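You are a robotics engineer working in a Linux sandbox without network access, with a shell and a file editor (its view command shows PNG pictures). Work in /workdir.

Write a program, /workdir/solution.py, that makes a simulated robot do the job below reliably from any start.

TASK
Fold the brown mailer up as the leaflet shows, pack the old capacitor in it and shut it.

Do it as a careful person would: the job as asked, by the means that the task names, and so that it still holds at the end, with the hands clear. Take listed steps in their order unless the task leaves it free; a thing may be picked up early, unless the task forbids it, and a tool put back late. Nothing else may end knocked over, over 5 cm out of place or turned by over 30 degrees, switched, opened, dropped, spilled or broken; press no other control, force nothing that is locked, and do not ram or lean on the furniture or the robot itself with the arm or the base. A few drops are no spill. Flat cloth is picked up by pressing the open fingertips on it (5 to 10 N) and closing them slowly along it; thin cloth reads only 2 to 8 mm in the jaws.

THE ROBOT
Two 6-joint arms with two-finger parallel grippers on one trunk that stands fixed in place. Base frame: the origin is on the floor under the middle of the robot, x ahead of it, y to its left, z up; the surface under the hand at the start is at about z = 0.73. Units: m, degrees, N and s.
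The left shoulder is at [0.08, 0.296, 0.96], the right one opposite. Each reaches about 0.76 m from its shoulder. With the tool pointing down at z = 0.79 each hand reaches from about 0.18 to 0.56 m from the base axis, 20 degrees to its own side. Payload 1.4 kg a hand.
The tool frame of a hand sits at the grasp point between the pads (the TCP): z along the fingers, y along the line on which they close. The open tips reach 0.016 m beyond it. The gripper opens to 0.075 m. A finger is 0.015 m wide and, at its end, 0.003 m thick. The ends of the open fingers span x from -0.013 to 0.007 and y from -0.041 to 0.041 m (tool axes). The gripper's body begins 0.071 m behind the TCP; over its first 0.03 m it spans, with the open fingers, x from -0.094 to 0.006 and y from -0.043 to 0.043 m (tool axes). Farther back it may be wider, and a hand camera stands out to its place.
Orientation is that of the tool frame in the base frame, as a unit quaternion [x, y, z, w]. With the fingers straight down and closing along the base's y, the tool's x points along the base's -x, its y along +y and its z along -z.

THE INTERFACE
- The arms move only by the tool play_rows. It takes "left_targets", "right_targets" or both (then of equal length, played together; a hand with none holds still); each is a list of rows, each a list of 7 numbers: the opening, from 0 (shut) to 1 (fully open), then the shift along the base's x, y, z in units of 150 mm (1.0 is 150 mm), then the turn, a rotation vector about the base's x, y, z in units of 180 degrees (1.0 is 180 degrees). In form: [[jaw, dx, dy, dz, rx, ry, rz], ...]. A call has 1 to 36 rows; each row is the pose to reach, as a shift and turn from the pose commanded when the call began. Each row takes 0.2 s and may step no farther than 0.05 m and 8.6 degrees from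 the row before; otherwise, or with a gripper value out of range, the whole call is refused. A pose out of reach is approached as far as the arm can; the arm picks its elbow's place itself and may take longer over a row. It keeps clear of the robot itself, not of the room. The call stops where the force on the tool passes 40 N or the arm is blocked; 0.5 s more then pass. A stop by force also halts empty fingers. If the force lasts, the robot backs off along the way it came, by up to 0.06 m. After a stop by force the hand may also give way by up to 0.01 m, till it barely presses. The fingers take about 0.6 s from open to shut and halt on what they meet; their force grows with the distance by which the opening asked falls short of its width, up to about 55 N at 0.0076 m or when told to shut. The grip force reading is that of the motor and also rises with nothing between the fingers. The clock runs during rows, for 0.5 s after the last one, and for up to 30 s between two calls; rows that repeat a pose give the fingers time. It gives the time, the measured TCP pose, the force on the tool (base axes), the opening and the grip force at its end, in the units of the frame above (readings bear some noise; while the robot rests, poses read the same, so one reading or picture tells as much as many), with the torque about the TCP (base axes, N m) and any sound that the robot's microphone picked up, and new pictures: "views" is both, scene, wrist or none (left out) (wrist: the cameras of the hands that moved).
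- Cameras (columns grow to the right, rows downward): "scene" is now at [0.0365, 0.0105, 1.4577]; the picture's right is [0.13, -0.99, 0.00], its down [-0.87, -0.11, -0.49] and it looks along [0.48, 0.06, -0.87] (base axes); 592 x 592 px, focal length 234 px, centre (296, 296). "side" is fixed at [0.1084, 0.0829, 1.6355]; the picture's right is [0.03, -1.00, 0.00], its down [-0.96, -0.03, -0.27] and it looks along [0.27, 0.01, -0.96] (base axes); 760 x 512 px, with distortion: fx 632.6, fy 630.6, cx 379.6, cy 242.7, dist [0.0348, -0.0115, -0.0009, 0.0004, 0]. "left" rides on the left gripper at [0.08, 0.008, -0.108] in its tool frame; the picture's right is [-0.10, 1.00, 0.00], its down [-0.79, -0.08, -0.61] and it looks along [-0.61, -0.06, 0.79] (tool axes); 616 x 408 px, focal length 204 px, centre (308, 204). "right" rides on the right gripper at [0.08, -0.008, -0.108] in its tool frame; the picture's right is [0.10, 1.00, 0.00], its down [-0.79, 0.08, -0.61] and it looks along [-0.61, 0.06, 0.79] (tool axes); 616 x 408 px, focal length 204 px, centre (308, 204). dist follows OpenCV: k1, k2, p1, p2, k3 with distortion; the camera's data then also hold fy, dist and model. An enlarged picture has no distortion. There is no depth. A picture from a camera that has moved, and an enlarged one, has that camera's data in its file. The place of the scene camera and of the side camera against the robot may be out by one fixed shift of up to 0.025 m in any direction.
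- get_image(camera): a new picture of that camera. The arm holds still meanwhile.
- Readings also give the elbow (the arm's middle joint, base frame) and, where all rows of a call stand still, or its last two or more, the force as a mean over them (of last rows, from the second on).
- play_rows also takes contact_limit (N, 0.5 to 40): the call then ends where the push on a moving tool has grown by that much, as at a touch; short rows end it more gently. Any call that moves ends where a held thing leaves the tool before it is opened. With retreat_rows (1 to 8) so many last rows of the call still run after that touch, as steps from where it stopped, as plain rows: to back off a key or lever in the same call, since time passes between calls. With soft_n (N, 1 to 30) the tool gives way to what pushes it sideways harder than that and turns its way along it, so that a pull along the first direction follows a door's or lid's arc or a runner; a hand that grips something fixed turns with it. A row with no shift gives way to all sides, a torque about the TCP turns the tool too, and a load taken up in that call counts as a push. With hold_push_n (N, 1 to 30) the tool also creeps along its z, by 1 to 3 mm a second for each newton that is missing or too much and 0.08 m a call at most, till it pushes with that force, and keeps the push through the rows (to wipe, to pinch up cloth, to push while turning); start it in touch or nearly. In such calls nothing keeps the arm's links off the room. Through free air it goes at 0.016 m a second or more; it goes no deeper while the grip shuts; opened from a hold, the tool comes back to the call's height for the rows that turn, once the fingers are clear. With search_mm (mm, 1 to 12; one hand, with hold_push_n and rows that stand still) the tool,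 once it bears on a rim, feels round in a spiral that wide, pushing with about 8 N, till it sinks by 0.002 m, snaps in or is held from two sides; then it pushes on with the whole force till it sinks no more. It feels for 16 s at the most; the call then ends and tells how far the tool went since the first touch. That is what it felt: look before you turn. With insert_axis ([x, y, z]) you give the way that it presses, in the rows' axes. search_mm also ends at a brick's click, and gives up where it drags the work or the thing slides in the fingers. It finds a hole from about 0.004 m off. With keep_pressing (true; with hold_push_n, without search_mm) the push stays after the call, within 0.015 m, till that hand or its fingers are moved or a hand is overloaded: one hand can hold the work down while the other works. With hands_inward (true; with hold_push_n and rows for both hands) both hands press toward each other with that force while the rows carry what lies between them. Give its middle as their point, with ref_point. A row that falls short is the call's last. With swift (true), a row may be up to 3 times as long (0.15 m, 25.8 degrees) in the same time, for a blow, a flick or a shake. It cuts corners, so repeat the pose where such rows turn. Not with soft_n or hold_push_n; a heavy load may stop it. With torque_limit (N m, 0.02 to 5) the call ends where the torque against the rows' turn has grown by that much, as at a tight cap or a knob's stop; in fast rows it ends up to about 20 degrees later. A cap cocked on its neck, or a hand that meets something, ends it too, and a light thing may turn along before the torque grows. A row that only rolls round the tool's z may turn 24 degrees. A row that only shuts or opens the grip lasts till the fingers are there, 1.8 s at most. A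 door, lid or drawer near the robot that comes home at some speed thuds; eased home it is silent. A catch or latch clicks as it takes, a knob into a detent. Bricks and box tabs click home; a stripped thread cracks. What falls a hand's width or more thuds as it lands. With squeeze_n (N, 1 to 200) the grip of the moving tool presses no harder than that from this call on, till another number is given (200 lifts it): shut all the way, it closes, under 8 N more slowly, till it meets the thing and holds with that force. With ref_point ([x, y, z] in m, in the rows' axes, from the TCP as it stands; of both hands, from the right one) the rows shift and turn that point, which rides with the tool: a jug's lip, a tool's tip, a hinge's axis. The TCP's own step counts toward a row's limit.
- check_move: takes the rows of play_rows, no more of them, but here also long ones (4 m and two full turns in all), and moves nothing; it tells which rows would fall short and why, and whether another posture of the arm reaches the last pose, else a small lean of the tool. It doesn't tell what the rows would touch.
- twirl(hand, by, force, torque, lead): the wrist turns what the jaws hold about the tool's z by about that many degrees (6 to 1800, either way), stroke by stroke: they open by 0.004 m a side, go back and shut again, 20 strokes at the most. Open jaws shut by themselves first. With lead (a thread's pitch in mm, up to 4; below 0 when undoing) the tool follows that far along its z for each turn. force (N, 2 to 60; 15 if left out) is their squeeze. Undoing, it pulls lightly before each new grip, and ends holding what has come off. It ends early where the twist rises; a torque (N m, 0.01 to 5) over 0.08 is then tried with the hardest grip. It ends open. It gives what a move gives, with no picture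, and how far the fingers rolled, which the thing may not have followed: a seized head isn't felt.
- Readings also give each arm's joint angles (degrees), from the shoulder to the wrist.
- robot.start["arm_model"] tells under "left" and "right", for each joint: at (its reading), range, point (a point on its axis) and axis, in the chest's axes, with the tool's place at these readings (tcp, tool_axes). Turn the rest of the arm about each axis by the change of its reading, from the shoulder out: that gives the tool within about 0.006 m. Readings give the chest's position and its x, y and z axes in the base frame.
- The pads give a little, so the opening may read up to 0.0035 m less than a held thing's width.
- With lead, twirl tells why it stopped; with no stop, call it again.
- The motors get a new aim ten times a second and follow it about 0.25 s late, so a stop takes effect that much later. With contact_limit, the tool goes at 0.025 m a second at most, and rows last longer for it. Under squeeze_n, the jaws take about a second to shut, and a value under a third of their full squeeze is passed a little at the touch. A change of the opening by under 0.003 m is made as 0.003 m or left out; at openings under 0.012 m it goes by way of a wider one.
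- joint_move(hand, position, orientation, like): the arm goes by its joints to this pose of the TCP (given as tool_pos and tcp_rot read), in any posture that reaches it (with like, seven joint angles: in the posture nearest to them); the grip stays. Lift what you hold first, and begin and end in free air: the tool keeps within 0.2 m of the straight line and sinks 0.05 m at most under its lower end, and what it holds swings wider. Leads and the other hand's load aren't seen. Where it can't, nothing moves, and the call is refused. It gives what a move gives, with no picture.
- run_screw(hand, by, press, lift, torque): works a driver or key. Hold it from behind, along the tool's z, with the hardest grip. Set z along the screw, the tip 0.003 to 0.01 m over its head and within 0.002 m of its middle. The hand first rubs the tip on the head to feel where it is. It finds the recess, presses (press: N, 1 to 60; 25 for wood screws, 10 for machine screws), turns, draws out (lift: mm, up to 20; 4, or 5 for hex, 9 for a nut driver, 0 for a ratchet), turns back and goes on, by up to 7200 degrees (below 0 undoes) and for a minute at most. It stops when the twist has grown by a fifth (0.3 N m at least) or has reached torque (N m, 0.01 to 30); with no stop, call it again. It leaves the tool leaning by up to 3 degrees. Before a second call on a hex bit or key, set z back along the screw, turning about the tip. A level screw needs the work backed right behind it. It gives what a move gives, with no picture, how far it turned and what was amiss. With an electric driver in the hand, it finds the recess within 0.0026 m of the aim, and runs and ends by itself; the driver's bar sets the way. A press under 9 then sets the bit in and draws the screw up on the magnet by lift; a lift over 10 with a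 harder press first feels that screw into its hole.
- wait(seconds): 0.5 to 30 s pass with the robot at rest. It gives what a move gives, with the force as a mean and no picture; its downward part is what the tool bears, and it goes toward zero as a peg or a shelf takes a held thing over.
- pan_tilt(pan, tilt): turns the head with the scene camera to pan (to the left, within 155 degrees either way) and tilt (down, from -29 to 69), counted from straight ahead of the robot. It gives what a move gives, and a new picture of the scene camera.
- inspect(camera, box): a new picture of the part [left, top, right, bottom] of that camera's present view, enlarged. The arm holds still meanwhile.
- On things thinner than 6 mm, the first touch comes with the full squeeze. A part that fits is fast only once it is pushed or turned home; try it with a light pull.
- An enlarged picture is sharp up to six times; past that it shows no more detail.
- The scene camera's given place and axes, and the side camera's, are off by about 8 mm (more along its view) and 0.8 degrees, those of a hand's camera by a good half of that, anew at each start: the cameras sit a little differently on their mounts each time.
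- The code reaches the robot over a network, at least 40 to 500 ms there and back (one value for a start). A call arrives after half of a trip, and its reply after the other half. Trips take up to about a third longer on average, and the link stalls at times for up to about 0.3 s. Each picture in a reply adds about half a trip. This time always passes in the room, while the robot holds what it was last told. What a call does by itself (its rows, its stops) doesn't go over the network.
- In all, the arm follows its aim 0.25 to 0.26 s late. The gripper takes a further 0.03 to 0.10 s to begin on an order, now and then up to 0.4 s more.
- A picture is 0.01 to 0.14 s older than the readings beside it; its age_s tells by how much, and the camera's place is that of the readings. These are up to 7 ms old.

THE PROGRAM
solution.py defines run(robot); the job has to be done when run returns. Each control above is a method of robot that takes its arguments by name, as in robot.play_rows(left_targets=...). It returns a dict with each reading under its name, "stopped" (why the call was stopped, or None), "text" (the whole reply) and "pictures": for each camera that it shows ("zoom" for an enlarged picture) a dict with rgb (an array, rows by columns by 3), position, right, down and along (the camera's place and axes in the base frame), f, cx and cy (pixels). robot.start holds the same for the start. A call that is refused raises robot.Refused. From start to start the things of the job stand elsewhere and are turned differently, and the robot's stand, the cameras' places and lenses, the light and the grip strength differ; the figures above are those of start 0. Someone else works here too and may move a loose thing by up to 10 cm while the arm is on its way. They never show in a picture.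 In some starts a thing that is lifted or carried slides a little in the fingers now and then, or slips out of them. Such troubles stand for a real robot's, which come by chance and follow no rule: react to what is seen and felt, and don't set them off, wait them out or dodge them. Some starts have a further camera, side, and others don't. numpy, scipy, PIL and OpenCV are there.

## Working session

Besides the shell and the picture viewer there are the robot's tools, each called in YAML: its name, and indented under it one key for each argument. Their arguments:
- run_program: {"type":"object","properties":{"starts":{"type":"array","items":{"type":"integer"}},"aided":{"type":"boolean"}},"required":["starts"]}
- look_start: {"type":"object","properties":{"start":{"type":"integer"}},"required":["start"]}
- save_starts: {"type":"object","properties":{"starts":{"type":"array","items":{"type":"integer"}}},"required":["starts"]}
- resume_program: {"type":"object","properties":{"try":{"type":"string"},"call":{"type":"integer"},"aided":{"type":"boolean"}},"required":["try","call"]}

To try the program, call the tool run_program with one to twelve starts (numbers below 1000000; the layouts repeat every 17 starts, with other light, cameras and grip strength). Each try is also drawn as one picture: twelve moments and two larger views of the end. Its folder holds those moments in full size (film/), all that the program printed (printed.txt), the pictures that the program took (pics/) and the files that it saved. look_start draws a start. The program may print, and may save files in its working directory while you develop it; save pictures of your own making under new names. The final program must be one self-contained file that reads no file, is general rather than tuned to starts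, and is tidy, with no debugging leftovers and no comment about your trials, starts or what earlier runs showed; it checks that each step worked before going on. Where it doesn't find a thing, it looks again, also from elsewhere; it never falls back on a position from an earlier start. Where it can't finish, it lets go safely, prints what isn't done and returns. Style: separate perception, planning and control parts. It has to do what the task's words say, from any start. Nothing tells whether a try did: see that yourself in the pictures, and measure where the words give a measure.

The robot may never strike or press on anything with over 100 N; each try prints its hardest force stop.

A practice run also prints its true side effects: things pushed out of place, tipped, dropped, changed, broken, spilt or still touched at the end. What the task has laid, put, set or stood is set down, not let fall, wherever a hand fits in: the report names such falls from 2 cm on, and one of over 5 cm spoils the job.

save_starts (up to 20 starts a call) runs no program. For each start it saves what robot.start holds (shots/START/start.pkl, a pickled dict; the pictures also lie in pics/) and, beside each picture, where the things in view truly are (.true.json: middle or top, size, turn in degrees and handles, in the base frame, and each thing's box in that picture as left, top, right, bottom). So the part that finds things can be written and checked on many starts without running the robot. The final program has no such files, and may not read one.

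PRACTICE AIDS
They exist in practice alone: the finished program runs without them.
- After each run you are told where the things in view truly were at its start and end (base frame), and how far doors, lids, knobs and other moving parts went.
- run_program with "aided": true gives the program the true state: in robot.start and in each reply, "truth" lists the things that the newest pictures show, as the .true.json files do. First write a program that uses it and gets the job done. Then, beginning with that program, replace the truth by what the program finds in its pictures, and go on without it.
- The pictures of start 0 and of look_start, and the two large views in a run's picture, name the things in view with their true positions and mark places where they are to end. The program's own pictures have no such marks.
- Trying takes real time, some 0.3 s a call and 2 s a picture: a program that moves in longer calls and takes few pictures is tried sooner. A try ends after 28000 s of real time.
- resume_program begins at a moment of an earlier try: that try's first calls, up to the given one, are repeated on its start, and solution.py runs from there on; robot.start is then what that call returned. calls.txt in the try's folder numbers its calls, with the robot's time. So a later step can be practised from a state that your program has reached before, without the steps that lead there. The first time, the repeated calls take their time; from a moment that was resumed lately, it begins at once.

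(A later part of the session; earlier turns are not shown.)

```bash
cd /workdir && cat dev/core.py dev/box.py
```

```text
import re, time, pickle
import numpy as np, cv2
from scipy.spatial.transform import Rotation
np.set_printoptions(precision=3, suppress=True, linewidth=200)
HANDS = ('left', 'right')
X, Y, UP = np.eye(3)
DOWN = np.diag([-1., 1, -1])
OPEN = 75.
def vec(*a): return np.array(a, float)
def sind(a): return np.sin(np.radians(a))
def cosd(a): return np.cos(np.radians(a))
def norm(v): return float(np.linalg.norm(v))
def spin(a, t):
    x, y, z = a; c, s = np.cos(t), np.sin(t); C = 1 - c
    return np.array([[c+x*x*C, x*y*C-z*s, x*z*C+y*s], [x*y*C+z*s, c+y*y*C, y*z*C-x*s], [x*z*C-y*s, y*z*C+x*s, c+z*z*C]])
def expm(v):
    t = norm(v); return np.eye(3) if t < 1e-12 else spin(np.asarray(v) / t, t)
def logm(R):
    v = vec(R[2, 1]-R[1, 2], R[0, 2]-R[2, 0], R[1, 0]-R[0, 1]) / 2; s = norm(v); c = (np.trace(R) - 1) / 2
    if s < 1e-4 and c < 0: return Rotation.from_matrix(R).as_rotvec()
    return v if s < 1e-9 else v / s * np.arctan2(s, c)
def Rx(d): return spin(X, np.radians(d))
def Ry(d): return spin(Y, np.radians(d))
def Rz(d): return spin(UP, np.radians(d))
def cross(a, b):
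    return np.stack([a[..., 1]*b[..., 2]-a[..., 2]*b[..., 1], a[..., 2]*b[..., 0]-a[..., 0]*b[..., 2], a[..., 0]*b[..., 1]-a[..., 1]*b[..., 0]], -1)
def project(c, P):
    d = np.asarray(P, float) - np.asarray(c['position']) * 1000; z = d @ c['along']
    return np.stack([d @ c['right'] / z * c['f'] + c['cx'], d @ c['down'] / z * c['f'] + c['cy']], -1)
def fmt(v, n=0): return ','.join(f'{x + 0:.{n}f}'.replace('-0', '0') if abs(x) < .5 and n == 0 else f'{x:.{n}f}' for x in v)
class Failed(Exception): pass
class Chain:
    USED = [0, 1, 3, 4, 5, 6]
    def __init__(s, start, h):
        m = start['arm_model'][h]; U = s.USED
        o = vec(0, 0, round(start['chest position'][2], 3))
        s.at = np.radians(m['at'])[U]; s.lim = np.radians(m['range'])[U]
        s.pt = (np.array(m['point'])[U] + o) * 1000; s.ax = np.array(m['axis'])[U]; s.ax /= np.linalg.norm(s.ax, axis=1)[:, None]
        s.tcp = (np.array(m['tcp']) + o) * 1000
        u, _, vt = np.linalg.svd(np.array(m['tool_axes']).T); s.R = u @ vt
    def links(s, q):
        R = np.eye(3); t = np.zeros(3); P = []; A = []
        for i in range(6):
            P.append(R @ s.pt[i] + t); A.append(R @ s.ax[i])
            Ri = spin(s.ax[i], q[i] - s.at[i]); t = t + R @ (s.pt[i] - Ri @ s.pt[i]); R = R @ Ri
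        return R @ s.tcp + t, R @ s.R, np.array(P), np.array(A)
    def fk(s, q): return s.links(q)[:2]
    def fk_many(s, Q):
        R = np.eye(3); t = np.zeros((3, 1))
        for i in range(6):
            Ri = Rotation.from_rotvec((Q[:, i:i + 1] - s.at[i]) * s.ax[i]).as_matrix(); t = t + R @ (s.pt[i] - Ri @ s.pt[i])[..., None]; R = R @ Ri
        return R @ s.tcp + t[..., 0], R @ s.R
    def ik(s, p, R, q, it=40, clip=True):
        q = np.array(q, float)
        for _ in range(it):
            p1, R1, P, A = s.links(q); e = np.r_[p - p1, 200 * logm(R @ R1.T)]
            if norm(e) < 0.02: break
            J = np.vstack([cross(A, p1 - P).T, 200 * A.T])
            d = np.linalg.solve(J.T @ J + 10 * np.eye(6), J.T @ e)
            q = q + d * min(1, 0.5 / np.abs(d).max())
            if clip: q = np.clip(q, s.lim[:, 0], s.lim[:, 1])
        return q, norm(e)
class Key:
    """p: where the tool point `at` (x, side, z) is to be; side -1/+1 is a finger's inner face, 0 the middle"""
    def __init__(s, p=None, R=None, w=None, F=None, at=None, M=None, bite=0.):
        s.p = None if p is None else np.asarray(p, float); s.R = R; s.w = w; s.F = None if F is None else np.asarray(F, float); s.at = at
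        s.M = None if M is None else np.asarray(M, float); s.bite = bite
    def offset(s, at=None):
        x, side, z = at or s.at; return vec(x, side * s.w / 2, z)
    def tcp(s): return s.p - s.R @ s.offset()
    def point(s, at): return s.tcp() + s.R @ s.offset(at)
TIP = (0, 0, 16)
ZERO = np.zeros(3)
def fill(start, keys, step=25, turn=6):
    out = []; a = start
    for k in keys:
        at = k.at or a.at; p0 = a.point(at)
        b = Key(p0 if k.p is None else k.p, a.R if k.R is None else k.R, a.w if k.w is None else k.w, a.F if k.F is None else k.F, at, a.M if k.M is None else k.M, k.bite)
        v = logm(b.R @ a.R.T)
        n = int(np.ceil(max(1, norm(b.p - p0) / step, np.degrees(norm(v)) / turn, norm(b.F - a.F) / 4, abs(b.w - a.w) / (step * 2)) - 1e-6))
        for t in np.arange(1, n + 1) / n:
            out.append(Key(p0 + (b.p - p0) * t, expm(v * t) @ a.R, a.w + (b.w - a.w) * t, a.F + (b.F - a.F) * t, at, a.M + (b.M - a.M) * t, b.bite))
        a = b
    return out
class Arm:
    KP = vec(80, 80, 80, 10, 10, 10); FLEX = np.radians([.08, .08, .08, .65, .65, .65]); BIAS = np.radians([0, -.12, 0, 0, 0, 0])
    def __init__(s, start, h):
        s.h = h; s.K = Chain(start, h); s.off = np.zeros(6); s.read(start); s.jaw = min(OPEN, s.opening); s.resync()
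    def read(s, r):
        h = s.h
        s.q = s.K.ik(np.array(r[h + '_tool_pos']) * 1000, Rotation.from_quat(r[h + '_tcp_rot']).as_matrix(), np.radians(r[h + '_joint angles'])[Chain.USED], it=3, clip=False)[0]
        s.opening = r[h + '_opening'] * 1000
    def resync(s):
        s.qc = s.q.copy(); s.goal = s.q + s.off; s.slip = np.zeros(6); p, R = s.K.fk(s.goal); s.key = Key(p, R, s.jaw, ZERO, (0, 0, 0), ZERO)
    def inward(s, p):
        d = (s.K.pt[0] - p) * vec(1, 1, 0); return .7 * (d / norm(d) + UP)
    def torque(s): return s.KP * (s.qc - s.q - s.BIAS)
    def joints(s): return s.q + s.off - s.FLEX * s.torque()
    def now(s):
        p, R = s.K.fk(s.joints()); return Key(p, R, s.opening, ZERO, (0, 0, 0), ZERO)
    def band(s, p):
        return np.radians([.3, .6 + 3e-3 * (np.hypot(*(p - s.K.pt[0])[:2]) - 330), .55, .45, .5, .5])
    def force(s, at=TIP):
        p, R, P, A = s.K.links(s.joints()); wt = 1 / (s.band(p) * s.KP)
        return np.linalg.lstsq(cross(A, s.now().point(at) - P) / 1000 * wt[:, None], s.torque() * wt, rcond=None)[0]
    def commands(s, rows):
        out = []; q = s.goal; slip = s.slip
        for k in rows:
            q1, e = s.K.ik(k.tcp(), k.R, q, clip=False)
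            dq = q1 - q; slip = slip + (np.sign(dq) - slip) * np.minimum(1, abs(dq) / np.radians(0.15)); q = q1
            p, R, P, A = s.K.links(q); tau = (cross(A, k.p - P) @ k.F + (0 if k.M is None else A @ k.M)) / 1000
            qc = q - s.off + s.BIAS + s.band(p) * slip + tau * (1 / s.KP + s.FLEX)
            if e > 1 or (qc < s.K.lim[:, 0]).any() or (qc > s.K.lim[:, 1]).any(): raise Failed(f'{s.h} hand cannot reach {k.p.round()} e={e:.0f} {np.degrees(qc).round()}')
            out.append((qc, q, slip, k))
        return out
class Frame:
    def __init__(s, t=ZERO, yaw=0.): s.t = np.asarray(t, float); s.yaw = yaw; s.R = Rz(yaw)
    def out(s, p): return s.t + np.asarray(p, float) @ s.R.T
    def into(s, p): return (np.asarray(p, float) - s.t) @ s.R
    def inverse(s): return Frame(s.into(ZERO), -s.yaw)
    def key(s, k):
        f = lambda v: None if v is None else s.R @ v
        return Key(None if k.p is None else s.out(k.p), f(k.R), k.w, f(k.F), k.at, f(k.M), k.bite)
class Bot:
    def __init__(s, robot):
        s.r = robot; s.last = dict(robot.start); s.A = {h: Arm(robot.start, h) for h in HANDS}; s.f = Frame(); s.T = {}; s.pics = {}; s.note(robot.start)
    def note(s, r):
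        s.last = {**s.last, **r}; s.pics.update(r.get('pictures') or {})
        if 'left_joint angles' in r:
            for a in s.A.values(): a.read(r)
        for t in r.get('truth', []): s.T[t['name'].replace('brown mailer', '').strip()] = t
        return r
    def jm(s, h, p, R):
        a = s.A[h]; q, e = a.K.ik(np.asarray(p, float), R, a.goal); pc, Rc = a.K.fk(q - a.off)
        s.note(s.r.joint_move(hand=h, position=(pc / 1000).tolist(), orientation=Rotation.from_matrix(Rc).as_quat().tolist()))
        a.qc = q - a.off; a.goal = q; a.slip = np.zeros(6); a.key = Key(p, R, a.jaw, ZERO, (0, 0, 0), ZERO)
    def send(s, C, **kw):
        n = max(map(len, C.values())); todo = [{h: v[min(i, len(v) - 1)] for h, v in C.items()} for i in range(n)]
        while todo:
            # split steps that the robot would refuse
            prev = {h: s.A[h].qc for h in C}; batch = []
            while todo and len(batch) < 36:
                row = todo[0]; big = 0
                for h in C:
                    (p0, R0), (p1, R1) = s.A[h].K.fk(prev[h]), s.A[h].K.fk(row[h][0])
                    big = max(big, norm(p1 - p0) / 48, np.degrees(norm(logm(R1 @ R0.T))) / 8.3)
                if big > 1: row = {h: (prev[h] + (row[h][0] - prev[h]) / np.ceil(big * 1.1),) + row[h][1:] for h in C}
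                else: todo.pop(0)
                batch.append(row); prev = {h: row[h][0] for h in C}
            args = {}
            for h in C:
                a = s.A[h]; p0, R0 = a.K.fk(a.qc); args[h + '_targets'] = rows = []
                for row in batch:
                    p, R = a.K.fk(row[h][0]); k = row[h][3]
                    rows.append([float(np.clip((k.w - k.bite) / OPEN, 0, 1))] + np.r_[(p - p0) / 150, logm(R @ R0.T) / np.pi].tolist())
            r = s.note(s.r.play_rows(**args, **kw))
            extra = [l for l in r['text'].split('\n') if l and not l.startswith(('stops so', 'left_', 'right_', 'chest', 'head', 'time', 'left joints', 'right joints'))]
            if 'click' in r['text']: print('  CLICK')
            if extra: print('  NOTE', [e[:70] for e in extra])
            if globals().get('WATCH'): s.show('      .', quiet=True)
            done = len(batch)
            if r['stopped']:
                m = re.search(r'row (\d+)', r['stopped']); done = int(m.group(1)) if m else done
            for h in C:
                a = s.A[h]; a.qc, a.goal, a.slip, a.key = batch[done - 1][h]; a.jaw = a.key.w
            if r['stopped']:
                if 'left the tool' in r['stopped']:
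                    for h in C: s.A[h].qc = s.A[h].q.copy()
                    todo = batch[done - 1:] + todo; continue
                for h in C: s.A[h].resync()
                raise Failed(r['stopped'])
            if any('out of reach' in l or 'would meet' in l for l in extra): raise Failed('short')
        return r
    def settle(s, h, tol=1.2, tries=2, gain=.9):
        """make up for what the arm falls short of its last key"""
        a = s.A[h]
        for _ in range(tries):
            if norm(a.now().point(a.key.at) - a.key.p) < tol: break
            step = gain * (a.goal - a.joints()); s.send({h: [(a.qc + step, a.goal, a.slip, a.key)] * 2})
    def plan(s, h, keys, step=25, turn=6): return s.A[h].commands(fill(s.A[h].key, [s.f.key(k) for k in keys], step, turn))
    def go(s, h, *keys, step=25, turn=6, **kw): return s.send({h: s.plan(h, keys, step, turn)}, **kw)
    def go2(s, plans, step=25, turn=6, **kw): return s.send({h: s.plan(h, k, step, turn) for h, k in plans.items()}, **kw)
    def tip(s, h, at=TIP): return s.f.into(s.A[h].now().point(at))
    def axes(s, h): return s.f.R.T @ s.A[h].now().R
    def ang(s, *names): return [s.T[n]['now'] if n in s.T else None for n in names]
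    def true_frame(s):
        """floor pose from the truth's hinge pivots"""
        t = s.T['']; c = np.array(t['centre']) * 1000; return Frame(vec(c[0], c[1], 730), t['yaw'])
    def show(s, tag, h=None, quiet=False):
        o = tag
        if h:
            a = s.A[h]; p = s.tip(h, a.key.at); o += f' p {fmt(p)} e {fmt(p - s.f.into(a.key.p))} F {fmt(s.f.R.T @ a.force(a.key.at))}' + (f' w {a.opening:.0f}' if a.opening > .6 else '')
        now = {n: t['now'] for n, t in sorted(s.T.items()) if 'now' in t}; was = s.__dict__.setdefault('shown', {})
        o += ' | ' + ' '.join(f"{''.join(w[0] for w in n.split())}={a:.0f}" for n, a in now.items() if abs(a - was.get(n, 0)) > 1.5)
        was.update({n: a for n, a in now.items() if abs(a - was.get(n, 0)) > 1.5})
        t = s.T['']; d = s.f.into(np.array(t['centre']) * 1000); dy = (t['yaw'] - s.f.yaw + 180) % 360 - 180
        if norm(d[:2]) > 1.5 or abs(dy) > 1.2 or t['tilt'] > 1: o += f" box {d[0]:.0f},{d[1]:.0f},{d[2]:.0f} y{dy:.0f} t{t['tilt']}"
        if not quiet or '=' in o: print(o + f" @{s.last['time_s']:.0f}")
    def look(s, size=150, c=(0, 0, 30), cam='scene'):
        pic = s.pics[cam]; u = project(pic, s.f.out(c)); w = size * pic['f'] / 750
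        return s.note(s.r.inspect(camera=cam, box=[int(u[0] - w), int(u[1] - w), int(u[0] + w), int(u[1] + w)]))
def grip(head, lean=0., beta=0., flip=1):
    """jaws close along `head`; lean>0: the hand's top goes toward `head`; beta tilts it along the hinge"""
    return Rz(head) @ Ry(lean) @ Rx(beta) @ DOWN @ Rz(90 * flip)
def setup(robot, home=True):
    B = Bot(robot); B.A['left'].off = np.radians([-0.07, 0.64, -0.34, 0.25, 0.56, -0.46]); B.A['right'].off = np.radians([-0.33, -1.03, 2.23, -3.0, -0.2, 3.0])
    for a in B.A.values(): a.resync()
    B.f = Frame([408, -46, 730], -96.2)
    if home: B.jm('left', vec(330, 200, 920), DOWN); B.jm('right', vec(330, -280, 920), DOWN)
    return B
TABLE = 730.
def mirrored(half): return half + [(-x, y) for x, y in half[::-1]]
def panel_table():
    """name -> (parent, point on the crease, direction from the crease into the panel, outline), all on the flat blank"""
    T = {'floor': (None, None, None, mirrored([(93.3, -54), (93.3, 54)])),
         'front': ('floor', (0, -54), (0, -1), mirrored([(0.1, -95), (5.5, -96.3), (9.3, -100), (10.6, -105.2), (90, -105.2), (90, -54)])),
         'back': ('floor', (0, 54), (0, 1), mirrored([(90, 54), (90, 105)])),
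         'lid': ('back', (0, 105), (0, 1), mirrored([(82.5, 105), (82.5, 209.8)])),
         'tuck': ('lid', (0, 209.8), (0, 1), mirrored([(78, 209.8), (78, 233), (76.3, 241.4), (71.6, 248.6), (64.4, 253.3), (56, 255)]))}
    ear = [(90, 57.5), (136, 57.5), (140, 62), (140, 88), (115.5, 102.3), (90, 103.5)]
    for s in (1, -1):
        for name, parent, x, pts in (
                ('front ear', 'front', 90, [(x, -y) for x, y in ear[::-1]]), ('back ear', 'back', 90, ear),
                ('outer', 'floor', 93.3, [(93.3, -55.5), (144.3, -55.5), (144.3, 55.5), (93.3, 55.5)]),
                ('top', ('outer', s), 144.3, [(144.3, -52), (151.2, -52), (151.2, 52), (144.3, 52)]),
                ('inner', ('top', s), 151.2, [(151.2, -52), (201, -49), (201, -38), (204, -37), (204, -20), (201, -19), (201, 19), (204, 20), (204, 37), (201, 38), (201, 49), (151.2, 52)]),
                ('wing', 'lid', 81.7, [(81.7, 108), (92, 110), (103, 119.5), (115, 135), (124.5, 152), (124.5, 188), (81.7, 203)])):
            T[name, s] = (parent, (s * x, 0), (s, 0), [(s * a, b) for a, b in pts][::s])
    return T
PANELS = panel_table()
CREASES = [n for n in PANELS if n != 'floor']
def placements(angles):
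    """name -> (R, t) that takes a flat-blank point (z = 0 at mid-thickness) into the box frame"""
    out = {}
    for name, (parent, at, way, _) in PANELS.items():
        if parent is None: out[name] = (np.eye(3), vec(0, 0, 1.5)); continue
        R, t = out[parent]; c = vec(*at, 0); Q = spin(vec(way[1], -way[0], 0), np.radians(angles.get(name, 0)))
        out[name] = (R @ Q, t + R @ (c - Q @ c))
    return out
def panel_cloud(outline, step=7):
    P = np.array(outline, float); pts = []
    for a, b in zip(P, np.roll(P, -1, 0)):
        n = int(np.ceil(norm(b - a) / step)); pts += [a + (b - a) * k / n for k in range(n)]
    lo, hi = P.min(0), P.max(0)
    pts += [(x, y) for x in np.arange(lo[0] + 6, hi[0], 12) for y in np.arange(lo[1] + 6, hi[1], 12) if cv2.pointPolygonTest(P.astype('f4'), (x, y), False) > 0]
    return np.c_[np.array(pts), np.zeros(len(pts))]
CLOUDS = {n: panel_cloud(v[3]) for n, v in PANELS.items()}
def box_cloud(angles, names=None):
    return np.vstack([CLOUDS[n] @ R.T + t for n, (R, t) in placements(angles).items() if names is None or n in names])
def hand_gap(P, w, tip=-100.):
    """rough distance from points in the tool frame to the hand; fingers count only behind z = -tip"""
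    x, y, z = P[..., 0], abs(P[..., 1]), P[..., 2]; u = 16 - z
    thick = np.minimum(3 + np.maximum(0.13 * u, 3.5 + 0.43 * (u - 27)), 25)
    side = np.maximum(7 + 0.8 * u, 48 + 1.84 * (u - 51))
    finger = np.max([x - 6, (-x - side) * np.where(u > 51, .48, .78), -x - 94, w / 2 - y, y - w / 2 - thick, -u, u - 87, tip - u], 0)
    body = np.max([x - 6, -x - 94, y - 47, z + 71, -z - 103], 0)
    motor = np.maximum(np.hypot(x + 44, y) - 36, np.maximum(z + 100, -z - 200))
    stalk = np.max([x - 90, -x, y - 14, z + 103, -z - 130], 0)
    camera = np.sqrt((x - 86) ** 2 + y ** 2 + (z + 116) ** 2) - 26
    return np.min([finger, body, motor, stalk, camera], 0)
def hand_balls():
    """(x, y, z, radius) that cover the hand behind the fingers"""
    B = [(x, y, -86, 17) for x in (-80, -44, -8) for y in (-33, 0, 33)] + [(-44, 0, z, 36) for z in (-125, -165)] + [(x, 0, -116, 14) for x in (15, 40, 60)] + [(86, 0, -116, 24)]
    return np.array(B + [(-8, 0, -15, 14), (-20, 0, -42, 26), (-65, 0, -62, 22)], float)
BALLS = hand_balls()
class Reach:
    """closed-form kinematics for many poses at once"""
    def __init__(s, K):
        P, q = K.pt, K.at; s.base = P[0].copy(); s.base[2] = P[1][2]; s.lim = np.degrees(K.lim)
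        s.r0 = np.hypot(*(P[1] - P[0])[:2]); s.l1 = norm(P[2] - P[1]); s.l2 = norm(P[3] - P[2])
        W = P[4] + K.ax[4] * ((P[5] - P[4]) @ K.ax[4]); s.l3 = norm(W - P[3]); s.w = (W - K.tcp) @ K.R
        d = P[3] - P[2]; s.bend = q[1] + q[2] - np.arctan2(np.hypot(d[0], d[1]), d[2]); s.side = np.sign(K.ax[0][2])
    def solve(s, p, R):
        W = p + R @ s.w; d = W - s.base; q1 = np.arctan2(d[:, 1], d[:, 0]); o = 0 * q1
        r = np.stack([np.cos(q1), np.sin(q1), o], 1); t = np.stack([-np.sin(q1), np.cos(q1), o], 1); z = R[:, :, 2]
        phi = np.arctan2((z * r).sum(1), z[:, 2]) % (2 * np.pi); q5 = np.arccos(np.clip((z * t).sum(1), -1, 1))
        e = r * np.sin(phi)[:, None] + UP * np.cos(phi)[:, None]; x0 = r * np.cos(phi)[:, None] - UP * np.sin(phi)[:, None]
        q6 = np.arctan2((R[:, :, 0] * cross(z, x0)).sum(1), (R[:, :, 0] * x0).sum(1))
        J4 = W - s.l3 * e; a = ((J4 - s.base) * r).sum(1) - s.r0; b = J4[:, 2] - s.base[2]; D = np.hypot(a, b)
        g = np.arccos(np.clip((D ** 2 - s.l1 ** 2 - s.l2 ** 2) / (2 * s.l1 * s.l2), -1, 1))
        q2 = np.arctan2(a, b) - np.arctan2(s.l2 * np.sin(g), s.l1 + s.l2 * np.cos(g)); q3 = g + s.bend
        q = np.degrees(np.stack([s.side * q1, q2, q3, phi - q2 - q3, np.pi / 2 + s.side * (q5 - np.pi / 2), s.side * q6], 1))
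        margin = np.minimum(np.minimum(q - s.lim[:, 0], s.lim[:, 1] - q).min(1), (s.l1 + s.l2 - 12 - D) / 3)
        margin = np.minimum(margin, 68 - abs(q[:, 4] - 90))
        E = s.base + r * (s.r0 + s.l1 * np.sin(q2))[:, None] + UP * (s.l1 * np.cos(q2))[:, None]
        n = r * -np.cos(phi)[:, None] + UP * np.sin(phi)[:, None]
        arm = np.stack([E + (J4 - E) * k for k in (0, .25, .5, .75, 1)] + [W + 45 * n], 1)
        hand = p[:, None] + BALLS[:, :3] @ R.transpose(0, 2, 1)
        return q, margin, np.concatenate([hand, arm], 1)
    def jacobian(s, q, p, R, tip):
        """the tip's speed for each joint"""
        a = np.radians(q[:, 0]) * s.side; q2 = np.radians(q[:, 1:2]); phi = np.radians(q[:, 1:4].sum(1))[:, None]
        r = np.stack([np.cos(a), np.sin(a), 0 * a], 1); t = cross(UP, r); W = p + R @ s.w; S = s.base + s.r0 * r
        e = r * np.sin(phi) + UP * np.cos(phi); n = r * np.cos(phi) - UP * np.sin(phi)
        joints = [(s.base, s.side * UP), (S, t), (S + s.l1 * (r * np.sin(q2) + UP * np.cos(q2)), t), (W - s.l3 * e, t), (W, s.side * n), (W, s.side * R[:, :, 2])]
        return np.stack([cross(axis, tip - point) for point, axis in joints], 1)
RADII = np.r_[BALLS[:, 3], 50, 45, 45, 42, 42, 38]
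def poses(keys, frame):
    return frame.out(np.array([k.tcp() for k in keys])), frame.R @ np.array([k.R for k in keys])
def room_gap(C):
    """clearance of the arm's balls from the table and from the robot's own platform"""
    n = len(BALLS) - 3; table = (C[:, :n, 2] - RADII[:n]).min(1) - TABLE
    d = np.maximum(np.stack([C[..., 0] - 150, C[..., 2] - 895], -1), 0)
    return table, (np.linalg.norm(d, axis=-1) - RADII).min(1)
def arms_gap(A, B):
    return (np.linalg.norm(A[:, :, None] - B[:, None], axis=-1) - RADII[:, None] - RADII).min((1, 2))
```

```bash
cd /workdir && cat dev/plan.py dev/crease.py dev/push.py dev/acts.py
```

```text
def need(ok, what):
    if not ok: raise Failed(what)
def loaded(reach, keys, frame):
    """joint margin and arm balls for keys, with the command's lead under the key's force"""
    p, R = poses(keys, frame); q, m, C = reach.solve(p, R)
    F = np.array([ZERO if k.F is None else k.F for k in keys]) @ frame.R.T
    if F.any():
        J = reach.jacobian(q, p, R, frame.out(np.array([k.p for k in keys]))); lead = (J * F[:, None]).sum(2) / 1000 * (1 / Arm.KP + Arm.FLEX)
        qc = q + np.degrees(lead); m = np.minimum(m, np.minimum(qc - reach.lim[:, 0], reach.lim[:, 1] - qc).min(1) + 1)
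        m = np.min([m, (215 - np.linalg.norm((J * lead[..., None]).sum(1), axis=1)) / 4, (25 - np.degrees(abs(lead)).max(1)) * 2,
                    (q[:, 2] - np.degrees(reach.bend) - 25 - np.linalg.norm(F, axis=1)) / 2], 0)
    return q, m, C
def rate(B, h, keys, frame, cloud=None, tip=-100, other=None, verbose=False):
    """least margin along the keys (degrees, or mm scaled alike)"""
    q, m, C = loaded(B.A[h].reach, keys, frame); table, body = room_gap(C)
    S = dict(joint=m.min(), table=table.min(), body=(body.min() - 30) / 2)
    if min(S.values()) > -5 or verbose:
        if cloud is not None: S['box'] = min(hand_gap((cloud - k.tcp()) @ k.R, k.w, tip).min() for k in keys) * 1.5
        if other is not None: S['other'] = (arms_gap(C, other).min() - 20) / 2
        if len(B.things): S['things'] = (np.linalg.norm(C[:, :, None] - B.things[:, :3], axis=-1) - RADII[:, None] - B.things[:, 3]).min() / 2
    if verbose: print('   rate', h, {k: round(float(v)) for k, v in S.items()})
    return min(S.values())
REST = {h: Key(vec(300, s * 300, 960), DOWN, OPEN, ZERO, (0, 0, 0), ZERO) for h, s in (('left', 1), ('right', -1))}
def joint_line(K, way, step):
    """joint positions along a list of corners, at most about `step` degrees apart"""
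    Q = [way[0]]
    for a, b in zip(way, way[1:]):
        (p0, R0), (p1, R1) = K.fk(a), K.fk(b)
        n = int(max(np.degrees(abs(b - a)).max(), norm(p1 - p0) / 6, np.degrees(norm(logm(R1 @ R0.T)))) / step) + 1
        Q += [a + (b - a) * t for t in np.arange(1, n + 1) / n]
    return np.array(Q)
def arm_balls(a):
    p, R = a.K.fk(a.goal); return a.reach.solve(p[None], R[None])[2]
def clearances(B, h, Q, w, cloud):
    p, R = B.A[h].K.fk_many(Q); C = B.A[h].reach.solve(p, R)[2]; table, body = room_gap(C)
    gaps = [table, body - 22, p[:, 2] - 16 - w / 2 * abs(R[:, 2, 1]) - TABLE, arms_gap(C, arm_balls(B.A[HANDS[h == 'left']])) - 12,
            hand_gap((cloud - p[:, None]) @ R, w).min(1), (np.linalg.norm(C[:, -6:, None] - cloud[::5], axis=-1).min(2) - RADII[-6:]).min(1)]
    if len(B.things): gaps.append((np.linalg.norm(C[:, :, None] - B.things[:, :3], axis=-1) - RADII[:, None] - B.things[:, 3]).min((1, 2)))
    return np.min(gaps, 0)
def route(B, h, key):
    """rows that take a hand through free air to a key given in the base frame"""
    a = B.A[h]; cloud = B.f.out(box_cloud(B.angles))[::2]; w = max(a.key.w, key.w)
    def joints(p, R):
        q, m, _ = a.reach.solve(p[None], R[None]); return [np.radians(q[0])] if m[0] > -2 else None
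    def detours(p, R): return [[]] + [q for d in (60, 130) for v in (UP, -R[:, 2], a.inward(p)) if (q := joints(p + d * v, R))]
    end = joints(key.tcp(), key.R); need(end, f'the {h} hand cannot reach {key.p.round()}')
    ways = [[a.goal] + u + m + v + end for u in detours(*a.K.fk(a.goal)) for v in detours(key.tcp(), key.R) for m in ([], joints(REST[h].p, DOWN))]
    ways.sort(key=lambda way: abs(np.diff(way, axis=0)).max(1).sum() + .05 * len(way)); best = None
    for way in ways:
        Q = joint_line(a.K, way, 4); g = clearances(B, h, Q, w, cloud); n = np.arange(len(Q))
        lack = (np.minimum(25, np.minimum(g[0] + 3 * n, g[-1] + 3 * n[::-1])) - g).max()
        if best is None or lack < best[0] - 1: best = lack, way
        if lack < 2: break
    if best[0] > 10: print('  tight route', h, round(best[0]))
    p, R = a.K.fk_many(joint_line(a.K, best[1], 6)[1:])
    return [Key(Key(u, V, key.w, ZERO, (0, 0, 0)).point(key.at), V, key.w, ZERO, key.at, ZERO) for u, V in zip(p, R)]
def travel(B, h, key): B.send({h: B.A[h].commands(route(B, h, B.f.key(key)))})
def home(B, *hands):
    for h in hands or HANDS:
        if norm(B.A[h].key.tcp() - REST[h].p) > 5: B.send({h: B.A[h].commands(route(B, h, REST[h]))}); B.jm(h, REST[h].p, REST[h].R)
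NAMES = {'front': 'front wall', 'back': 'back wall', 'lid': 'lid', 'tuck': 'tuck flap'}
for s_, n_ in ((1, 'right'), (-1, 'left')):
    for a_, b_ in (('front ear', 'front ear'), ('back ear', 'back ear'), ('outer', 'outer wall'), ('top', 'wall top'), ('inner', 'inner wall'), ('wing', 'lid wing')): NAMES[a_, s_] = f'{n_} {b_}'
def sense(B, cams=()):
    """box frame and angles from the truth"""
    name = lambda t: t['name'].replace('brown mailer', '').strip()
    B.note(B.r.wait(seconds=0.5)); T = {name(t): t for t in B.last['truth']}
    for cam in cams or (('scene',) if len(T) < 17 else ()): B.note(B.r.get_image(camera=cam)); T.update({name(t): t for t in B.last['truth']})
    P = [(0, 0)]; Q = [T['']['centre'][:2]]
    for n, p in (('front wall', (0, -54)), ('back wall', (0, 54)), ('right outer wall', (93.3, 0)), ('left outer wall', (-93.3, 0))):
        if n in T: P.append(p); Q.append(T[n]['pivot'][:2])
    P = np.array(P, float); Q = np.array(Q) * 1000; p, q = P - P.mean(0), Q - Q.mean(0)
    yaw = np.degrees(np.arctan2((p[:, 0] * q[:, 1] - p[:, 1] * q[:, 0]).sum(), (p * q).sum()))
    B.f = Frame(vec(*(Q.mean(0) - Rz(yaw)[:2, :2] @ P.mean(0)), TABLE), yaw); old = getattr(B, 'angles', {})
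    B.angles = {k: T[n]['now'] if n in T else old.get(k, 0.) for k, n in NAMES.items()}
    if 'back wall' not in T and 'lid' in T: p = B.f.into(np.array(T['lid']['pivot']) * 1000); B.angles['back'] = np.degrees(np.arctan2(p[2] - 1.5, p[1] - 54))
    missing = [n for n in NAMES.values() if n not in T]
    if cams and missing: print('unseen', missing)
def setup(robot, keep=False):
    st = pickle.load(open('/workdir/shots/12/start.pkl', 'rb')) if 'arm_model' not in robot.start else robot.start
    robot.start['arm_model'] = st['arm_model']
    B = Bot(robot); B.A['left'].off = np.radians([-0.07, 0.64, -0.34, 0.25, 0.56, -0.46]); B.A['right'].off = np.radians([-0.33, -1.03, 2.23, -3.0, -0.2, 3.0])
    for a in B.A.values(): a.resync(); a.reach = Reach(a.K)
    B.things = np.zeros((0, 4))
    for h in () if keep else HANDS: B.jm(h, REST[h].p, REST[h].R)
    sense(B, ('left', 'right', 'scene')); return B
def adopt(B, h, key):
    a = B.A[h]; a.qc, a.goal, a.slip, a.key = a.commands([B.f.key(key)])[0]; a.jaw = a.key.w
def jaw_for(theta, lean, d, L):
    """opening at which the outer finger holds the flap at theta"""
    a = theta - lean
    if a <= 90: return L * cosd(a) + 1.5 * sind(a) + d * cosd(lean) - 3 * sind(lean)
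    return (d * sind(theta) - 1) / sind(a)
def sprung(theta): return max(0., .6 * (theta - 11))
class Flap:
    def __init__(s, creases, spots, head, L, press, squeeze): s.creases = creases; s.spots = [vec(*p, 0) for p in spots]; s.head = head; s.n = Rz(head) @ X; s.L = L; s.P = press; s.C = squeeze
    def angle(s, angles): return sum(angles[c] for c in s.creases)
FRONT = Flap(['front'], [(-45, -54), (45, -54)], 90, 51.2, 26, 17)
TUCK = Flap(['tuck'], [(-25, 209.8), (25, 209.8)], -90, 45.2, 25, 16)
INNER = {s: Flap([('top', s), ('inner', s)], [(s * 148, 0)], 90 + 90 * s, 53, 20, 12) for s in (1, -1)}
STEEP = 37
class Straddle:
    """the open jaws over a flap: the inner finger pins the blank, the outer one stands beyond the flap's edge"""
    TOP = 40; SIDE = .2
    def __init__(s, flap, h, e, beta, flip, th0, most=54):
        s.flap = flap; s.h = h; s.e = e; s.beta = beta; s.flip = flip; s.th0 = th0
        R = s.R(0); s.at = (0 if beta == 0 else 6 if R[2, 0] < 0 else -7, np.sign(R[:, 1] @ flap.n), 16)
        s.d = min(OPEN - flap.L * cosd(th0) - 4.5, most); s.p = e + s.d * flap.n + 3 * UP
        s.P = flap.P if th0 < STEEP else min(flap.P, 22)
    def R(s, lean): return grip(s.flap.head, lean, s.beta, s.flip)
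    def carried(s, lean): return lean + np.degrees(np.arcsin(min(1, sind(s.th0) + s.d * sind(lean) / s.flap.L)))
    def key(s, lean, theta=None, bite=0, w=None, up=0, F=1):
        return Key(s.p + up * UP, s.R(lean), w or min(OPEN, jaw_for(theta, lean, s.d, s.flap.L)), F * s.P * (s.flap.n * s.SIDE * (F == 1) - UP), s.at, bite=bite)
    def pinch(s, w=0., up=0., F=4): return Key(s.e + (3 + up) * UP, s.R(0), w, -F * UP, (s.at[0], 0, 16), ZERO)
    def outline(s): return [s.key(0, w=OPEN, up=80, F=0), s.key(-3, w=OPEN), s.key(s.TOP / 2, s.carried(s.TOP / 2)), s.key(s.TOP, s.carried(s.TOP))]
    def say(s, B, t):
        if not globals().get('LOUD'): return
        h = s.h; y = B.axes(h)[:, 1] * s.at[1]; p = B.tip(h, s.at)
        print(f'  {t}: w {B.A[h].opening:.1f} gf {B.last[h + "_grasp_force"]} F {norm(B.last[h + "_wrist_force"]):.0f} lean {-np.degrees(np.arcsin(y[2])):.1f} d {(p - s.e) @ s.flap.n:.1f}/{s.d:.0f} z {p[2]:.1f}', B.ang(*[NAMES[c] for c in s.flap.creases]))
    def land(s, B, lean, F):
        travel(B, s.h, s.key(lean, w=OPEN, up=80, F=0))
        B.go(s.h, *[s.key(lean, w=OPEN, up=u, F=0) for u in (s.flap.L * sind(s.th0) + 20, 6, 2, -2)], s.key(lean, w=OPEN, F=.1), s.key(lean, w=OPEN, F=F), step=10)
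    def stroke(s, B, goal=0):
        first = s.th0 < 15; l0 = -4 if first else 0; f = s.flap; h = s.h
        s.land(B, l0, 1)
        if s.th0 < STEEP:
            def held(l):
                k = s.key(l, s.carried(max(l, 0)), 14)
                if first: k.bite = k.w - f.L + 3
                return k
            C = f.C if first else f.C * .8
            B.go(h, *[held(l0)] * 5, squeeze_n=C); s.say(B, 'shut')
            B.go(h, *[held(l) for l in (l0 / 2, 0, 3, 6, 10, 14)])
            B.go(h, *[held(l) for l in (18, 22, 26)], squeeze_n=f.C * .7)
            t = s.carried(s.TOP); B.go(h, *[held(l) for l in np.linspace(30, s.TOP, 4)], squeeze_n=max(6, f.C * .42)); s.say(B, f'top {t:.0f}')
            back = [held(l) for l in np.linspace(s.TOP, s.TOP * .45, 6)]
        else:
            t = s.th0 + 50
            B.go(h, *[s.key(l, s.th0 + 50 * l / s.TOP) for l in np.linspace(0, s.TOP, 10)], squeeze_n=16); s.say(B, f'top {t:.0f} w {B.A[h].key.w:.1f}')
            t = max(t, goal); B.go(h, s.key(s.TOP, t), s.key(s.TOP, t), step=2); s.say(B, f'to {t} w {B.A[h].key.w:.1f}')
            back = [s.key(s.TOP * .6, w=OPEN)]
        B.go(h, *back, s.key(s.TOP * .3, w=OPEN), s.key(0, w=OPEN, F=0), step=3, turn=4)
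        B.go(h, s.key(0, w=OPEN, up=80, F=0))
        for c in f.creases: B.angles[c] = sprung(t / len(f.creases))
    def grab(s, B):
        s.land(B, 0, .5); B.go(s.h, s.pinch(F=10), s.pinch(), step=3, squeeze_n=25); s.say(B, 'grab')
def straddles(flap, angles, most=54):
    return [Straddle(flap, h, e, beta, flip, flap.angle(angles), most) for h in HANDS for e in flap.spots for beta in range(-40, 41, 10) for flip in (1, -1)]
def standing(angles, flap):
    up = [n for n, (R, t) in placements(angles).items() if R[2, 2] < .99 and n not in flap.creases and PANELS[n][0] not in flap.creases]
    return box_cloud(angles, up) if up else None
def best_stroke(B, flap, frame=None):
    cloud = standing(B.angles, flap)
    return max(((min(rate(B, k.h, k.outline(), frame or B.f, cloud), 12) - abs(k.beta) / 15, k) for k in straddles(flap, B.angles)), key=lambda o: o[0])
def stroke(B, flap, goal=0):
    sc, k = best_stroke(B, flap); print('stroke', flap.creases[0], f'{k.th0:.0f}->{goal}', k.h, k.e[:2], k.beta, k.flip, f'score {sc:.0f}')
    clear_for(B, k.h); k.stroke(B, goal); sense(B); B.show('rest')
def clear_for(B, h): home(B, HANDS[h == 'left'])
def between(a, b, turn, t):
    """frames from a to b; the yaw changes by turn"""
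    return Frame(a.t + (b.t - a.t) * t, a.yaw + turn * t)
def carry_keys(key, a, b, turn):
    n = int(max(abs(turn) / 5, norm(b.t - a.t) / 20)) + 1
    return [between(a, b, turn, t).key(key) for t in np.arange(n + 1) / n]
def wrap(a): return (a + 180) % 360 - 180
def best_carry(B, goal, flap):
    turn = wrap(goal.yaw - B.f.yaw); cloud = standing(B.angles, flap); out = []
    for k in straddles(flap, {**B.angles, flap.creases[0]: max(STEEP, flap.angle(B.angles)), **{c: 0 for c in flap.creases[1:]}}, 37):
        ends = [k.key(0, w=OPEN, up=80, F=0), k.key(0, w=OPEN, F=.5)]; sc = rate(B, k.h, ends, B.f, cloud)
        if sc > -5: sc = min(sc, rate(B, k.h, carry_keys(k.pinch(), B.f, goal, turn)[::3] + [goal.key(k.pinch(60, u, 0)) for u in (0, 80)], Frame()))
        out.append((min(sc, 12) - abs(k.beta) / 15, k))
    return max(out, key=lambda o: o[0])
def carry(B, goal):
    out = []
    for flap in (FRONT, INNER[1], INNER[-1]):
        sc = best_carry(B, goal, flap)[0]
        if flap.angle(B.angles) < STEEP: sc = min(sc, best_stroke(B, flap)[0]) - 2
        out.append((sc + 3 * (flap is FRONT and B.angles['front'] > 70), flap))
    flap = max(out, key=lambda o: o[0])[1]
    for _ in range(4):
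        if flap.angle(B.angles) < STEEP: stroke(B, flap)
    sc, k = best_carry(B, goal, flap); h = k.h; print('carry', flap.creases[0], h, k.e[:2], k.beta, k.flip, f'score {sc:.0f}')
    clear_for(B, h); k.grab(B); need(B.A[h].opening < 8, 'grab')
    B.send({h: B.A[h].commands(carry_keys(k.pinch(), B.f, goal, wrap(goal.yaw - B.f.yaw)))}); B.f = goal
    B.go(h, k.pinch(OPEN), k.pinch(OPEN, 0, 0), step=5); B.go(h, k.pinch(OPEN, 80, 0)); sense(B); B.show(f'carried {(B.f.t - goal.t).round()} {wrap(B.f.yaw - goal.yaw):.0f}')
def aim(cam, lx, ly):
    """hand pointing down, its camera toward azimuth cam, its top leaning by (lx, ly) degrees"""
    return expm(np.radians([-ly, lx, 0])) @ Rz(cam + 180) @ DOWN
def finger_points():
    """edges of the two shut fingers, from the middle of the tip"""
    u = np.arange(0, 60, 1.5); thick = 3 + np.maximum(0.13 * u, 3.5 + 0.43 * (u - 27))
    return np.vstack([np.c_[x + 0 * u, side * thick, -u] for x in (6, -7 - 0.8 * u) for side in (1, -1)])
FINGERS = finger_points()
OUTLINES = {n: np.array(v[3], 'f4') for n, v in PANELS.items()}
def inside(name, P):
    A = OUTLINES[name]; D = np.roll(A, -1, 0) - A; px, py = P[:, :1], P[:, 1:2]
    crossing = (A[:, 1] > py) != (A[:, 1] + D[:, 1] > py)
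    return (crossing & (px < A[:, 0] + (py - A[:, 1]) * D[:, 0] / np.where(D[:, 1] == 0, 1, D[:, 1]))).sum(1) % 2 == 1
def touch(angles, name, spot, R, force=0., gap=0., face=1):
    """key at which the shut fingers touch the outside (face -1: the inside) of a panel, their tip over a spot of the flat blank"""
    Q, t = placements(angles)[name]; P = FINGERS @ (Q.T @ R).T + vec(*spot, 0)
    depth = (face * P[inside(name, P), 2]).max() + 1.5 + gap
    return Key(t + Q @ vec(*spot, -face * depth), R, 0., face * force * Q[:, 2], TIP, ZERO)
def blend(knots, t, s=1):
    """aim() between knots (t, cam, lx, ly); s = -1 mirrors it"""
    K = np.array(knots, float); cam, lx, ly = [np.interp(t, K[:, 0], K[:, i]) for i in (1, 2, 3)]
    return aim(90 + s * (cam - 90), s * lx, ly)
def lifted(key, by, along=None):
    """the key without force, drawn back along the fingers or another way"""
    return Key(key.p + by * (-key.R[:, 2] if along is None else along), key.R, key.w, ZERO, key.at, ZERO)
def press_key(spot, R, force):
    """shut fingers pressing on a level spot"""
    return Key(vec(*spot) - UP * (FINGERS @ R.T)[:, 2].min(), R, 0., -force * UP, TIP, ZERO)
def cap_key(c, yaw, beta, flip, w, up=0., z=22.): return Key(vec(*c[:2], TABLE + z + up), grip(yaw + 90, 0, beta, flip), w, ZERO, (0, 0, 0), ZERO)
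def park(B, goal, yaw):
    t = B.T['old capacitor']; c = np.array(t['centre']) * 1000; f = B.f; h = 'right'; out = []
    for beta in range(-40, 41, 10):
        for flip in (1, -1):
            for y1 in (yaw, yaw + 180):
                keys = [cap_key(p, y, beta, flip, OPEN, u) for p, y in ((c, t['yaw']), (goal, y1)) for u in (0, 70)]
                out.append((min(rate(B, h, keys, Frame()), 12) - abs(beta) / 15 - abs(wrap(y1 - t['yaw'])) / 100, beta, flip, y1))
    sc, beta, flip, y1 = max(out); print('park score', round(sc), beta, flip)
    K = lambda p, y, w, u: f.inverse().key(cap_key(p, y, beta, flip, w, u))
    travel(B, h, K(c, t['yaw'], OPEN, 70)); B.go(h, K(c, t['yaw'], OPEN, 0), step=15); B.go(h, K(c, t['yaw'], 0, 0), squeeze_n=30)
    B.go(h, K(c, t['yaw'], 0, 40)); print('held', B.A[h].opening, B.A[h].force().round(1))
    B.go(h, K(goal, y1, 0, 40), K(goal, y1, 0, 10), K(goal, y1, 0, -2), K(goal, y1, 0, -2), K(goal, y1, OPEN, 0), K(goal, y1, OPEN, 0), K(goal, y1, OPEN, 70)); B.f = f; home(B, h)
```

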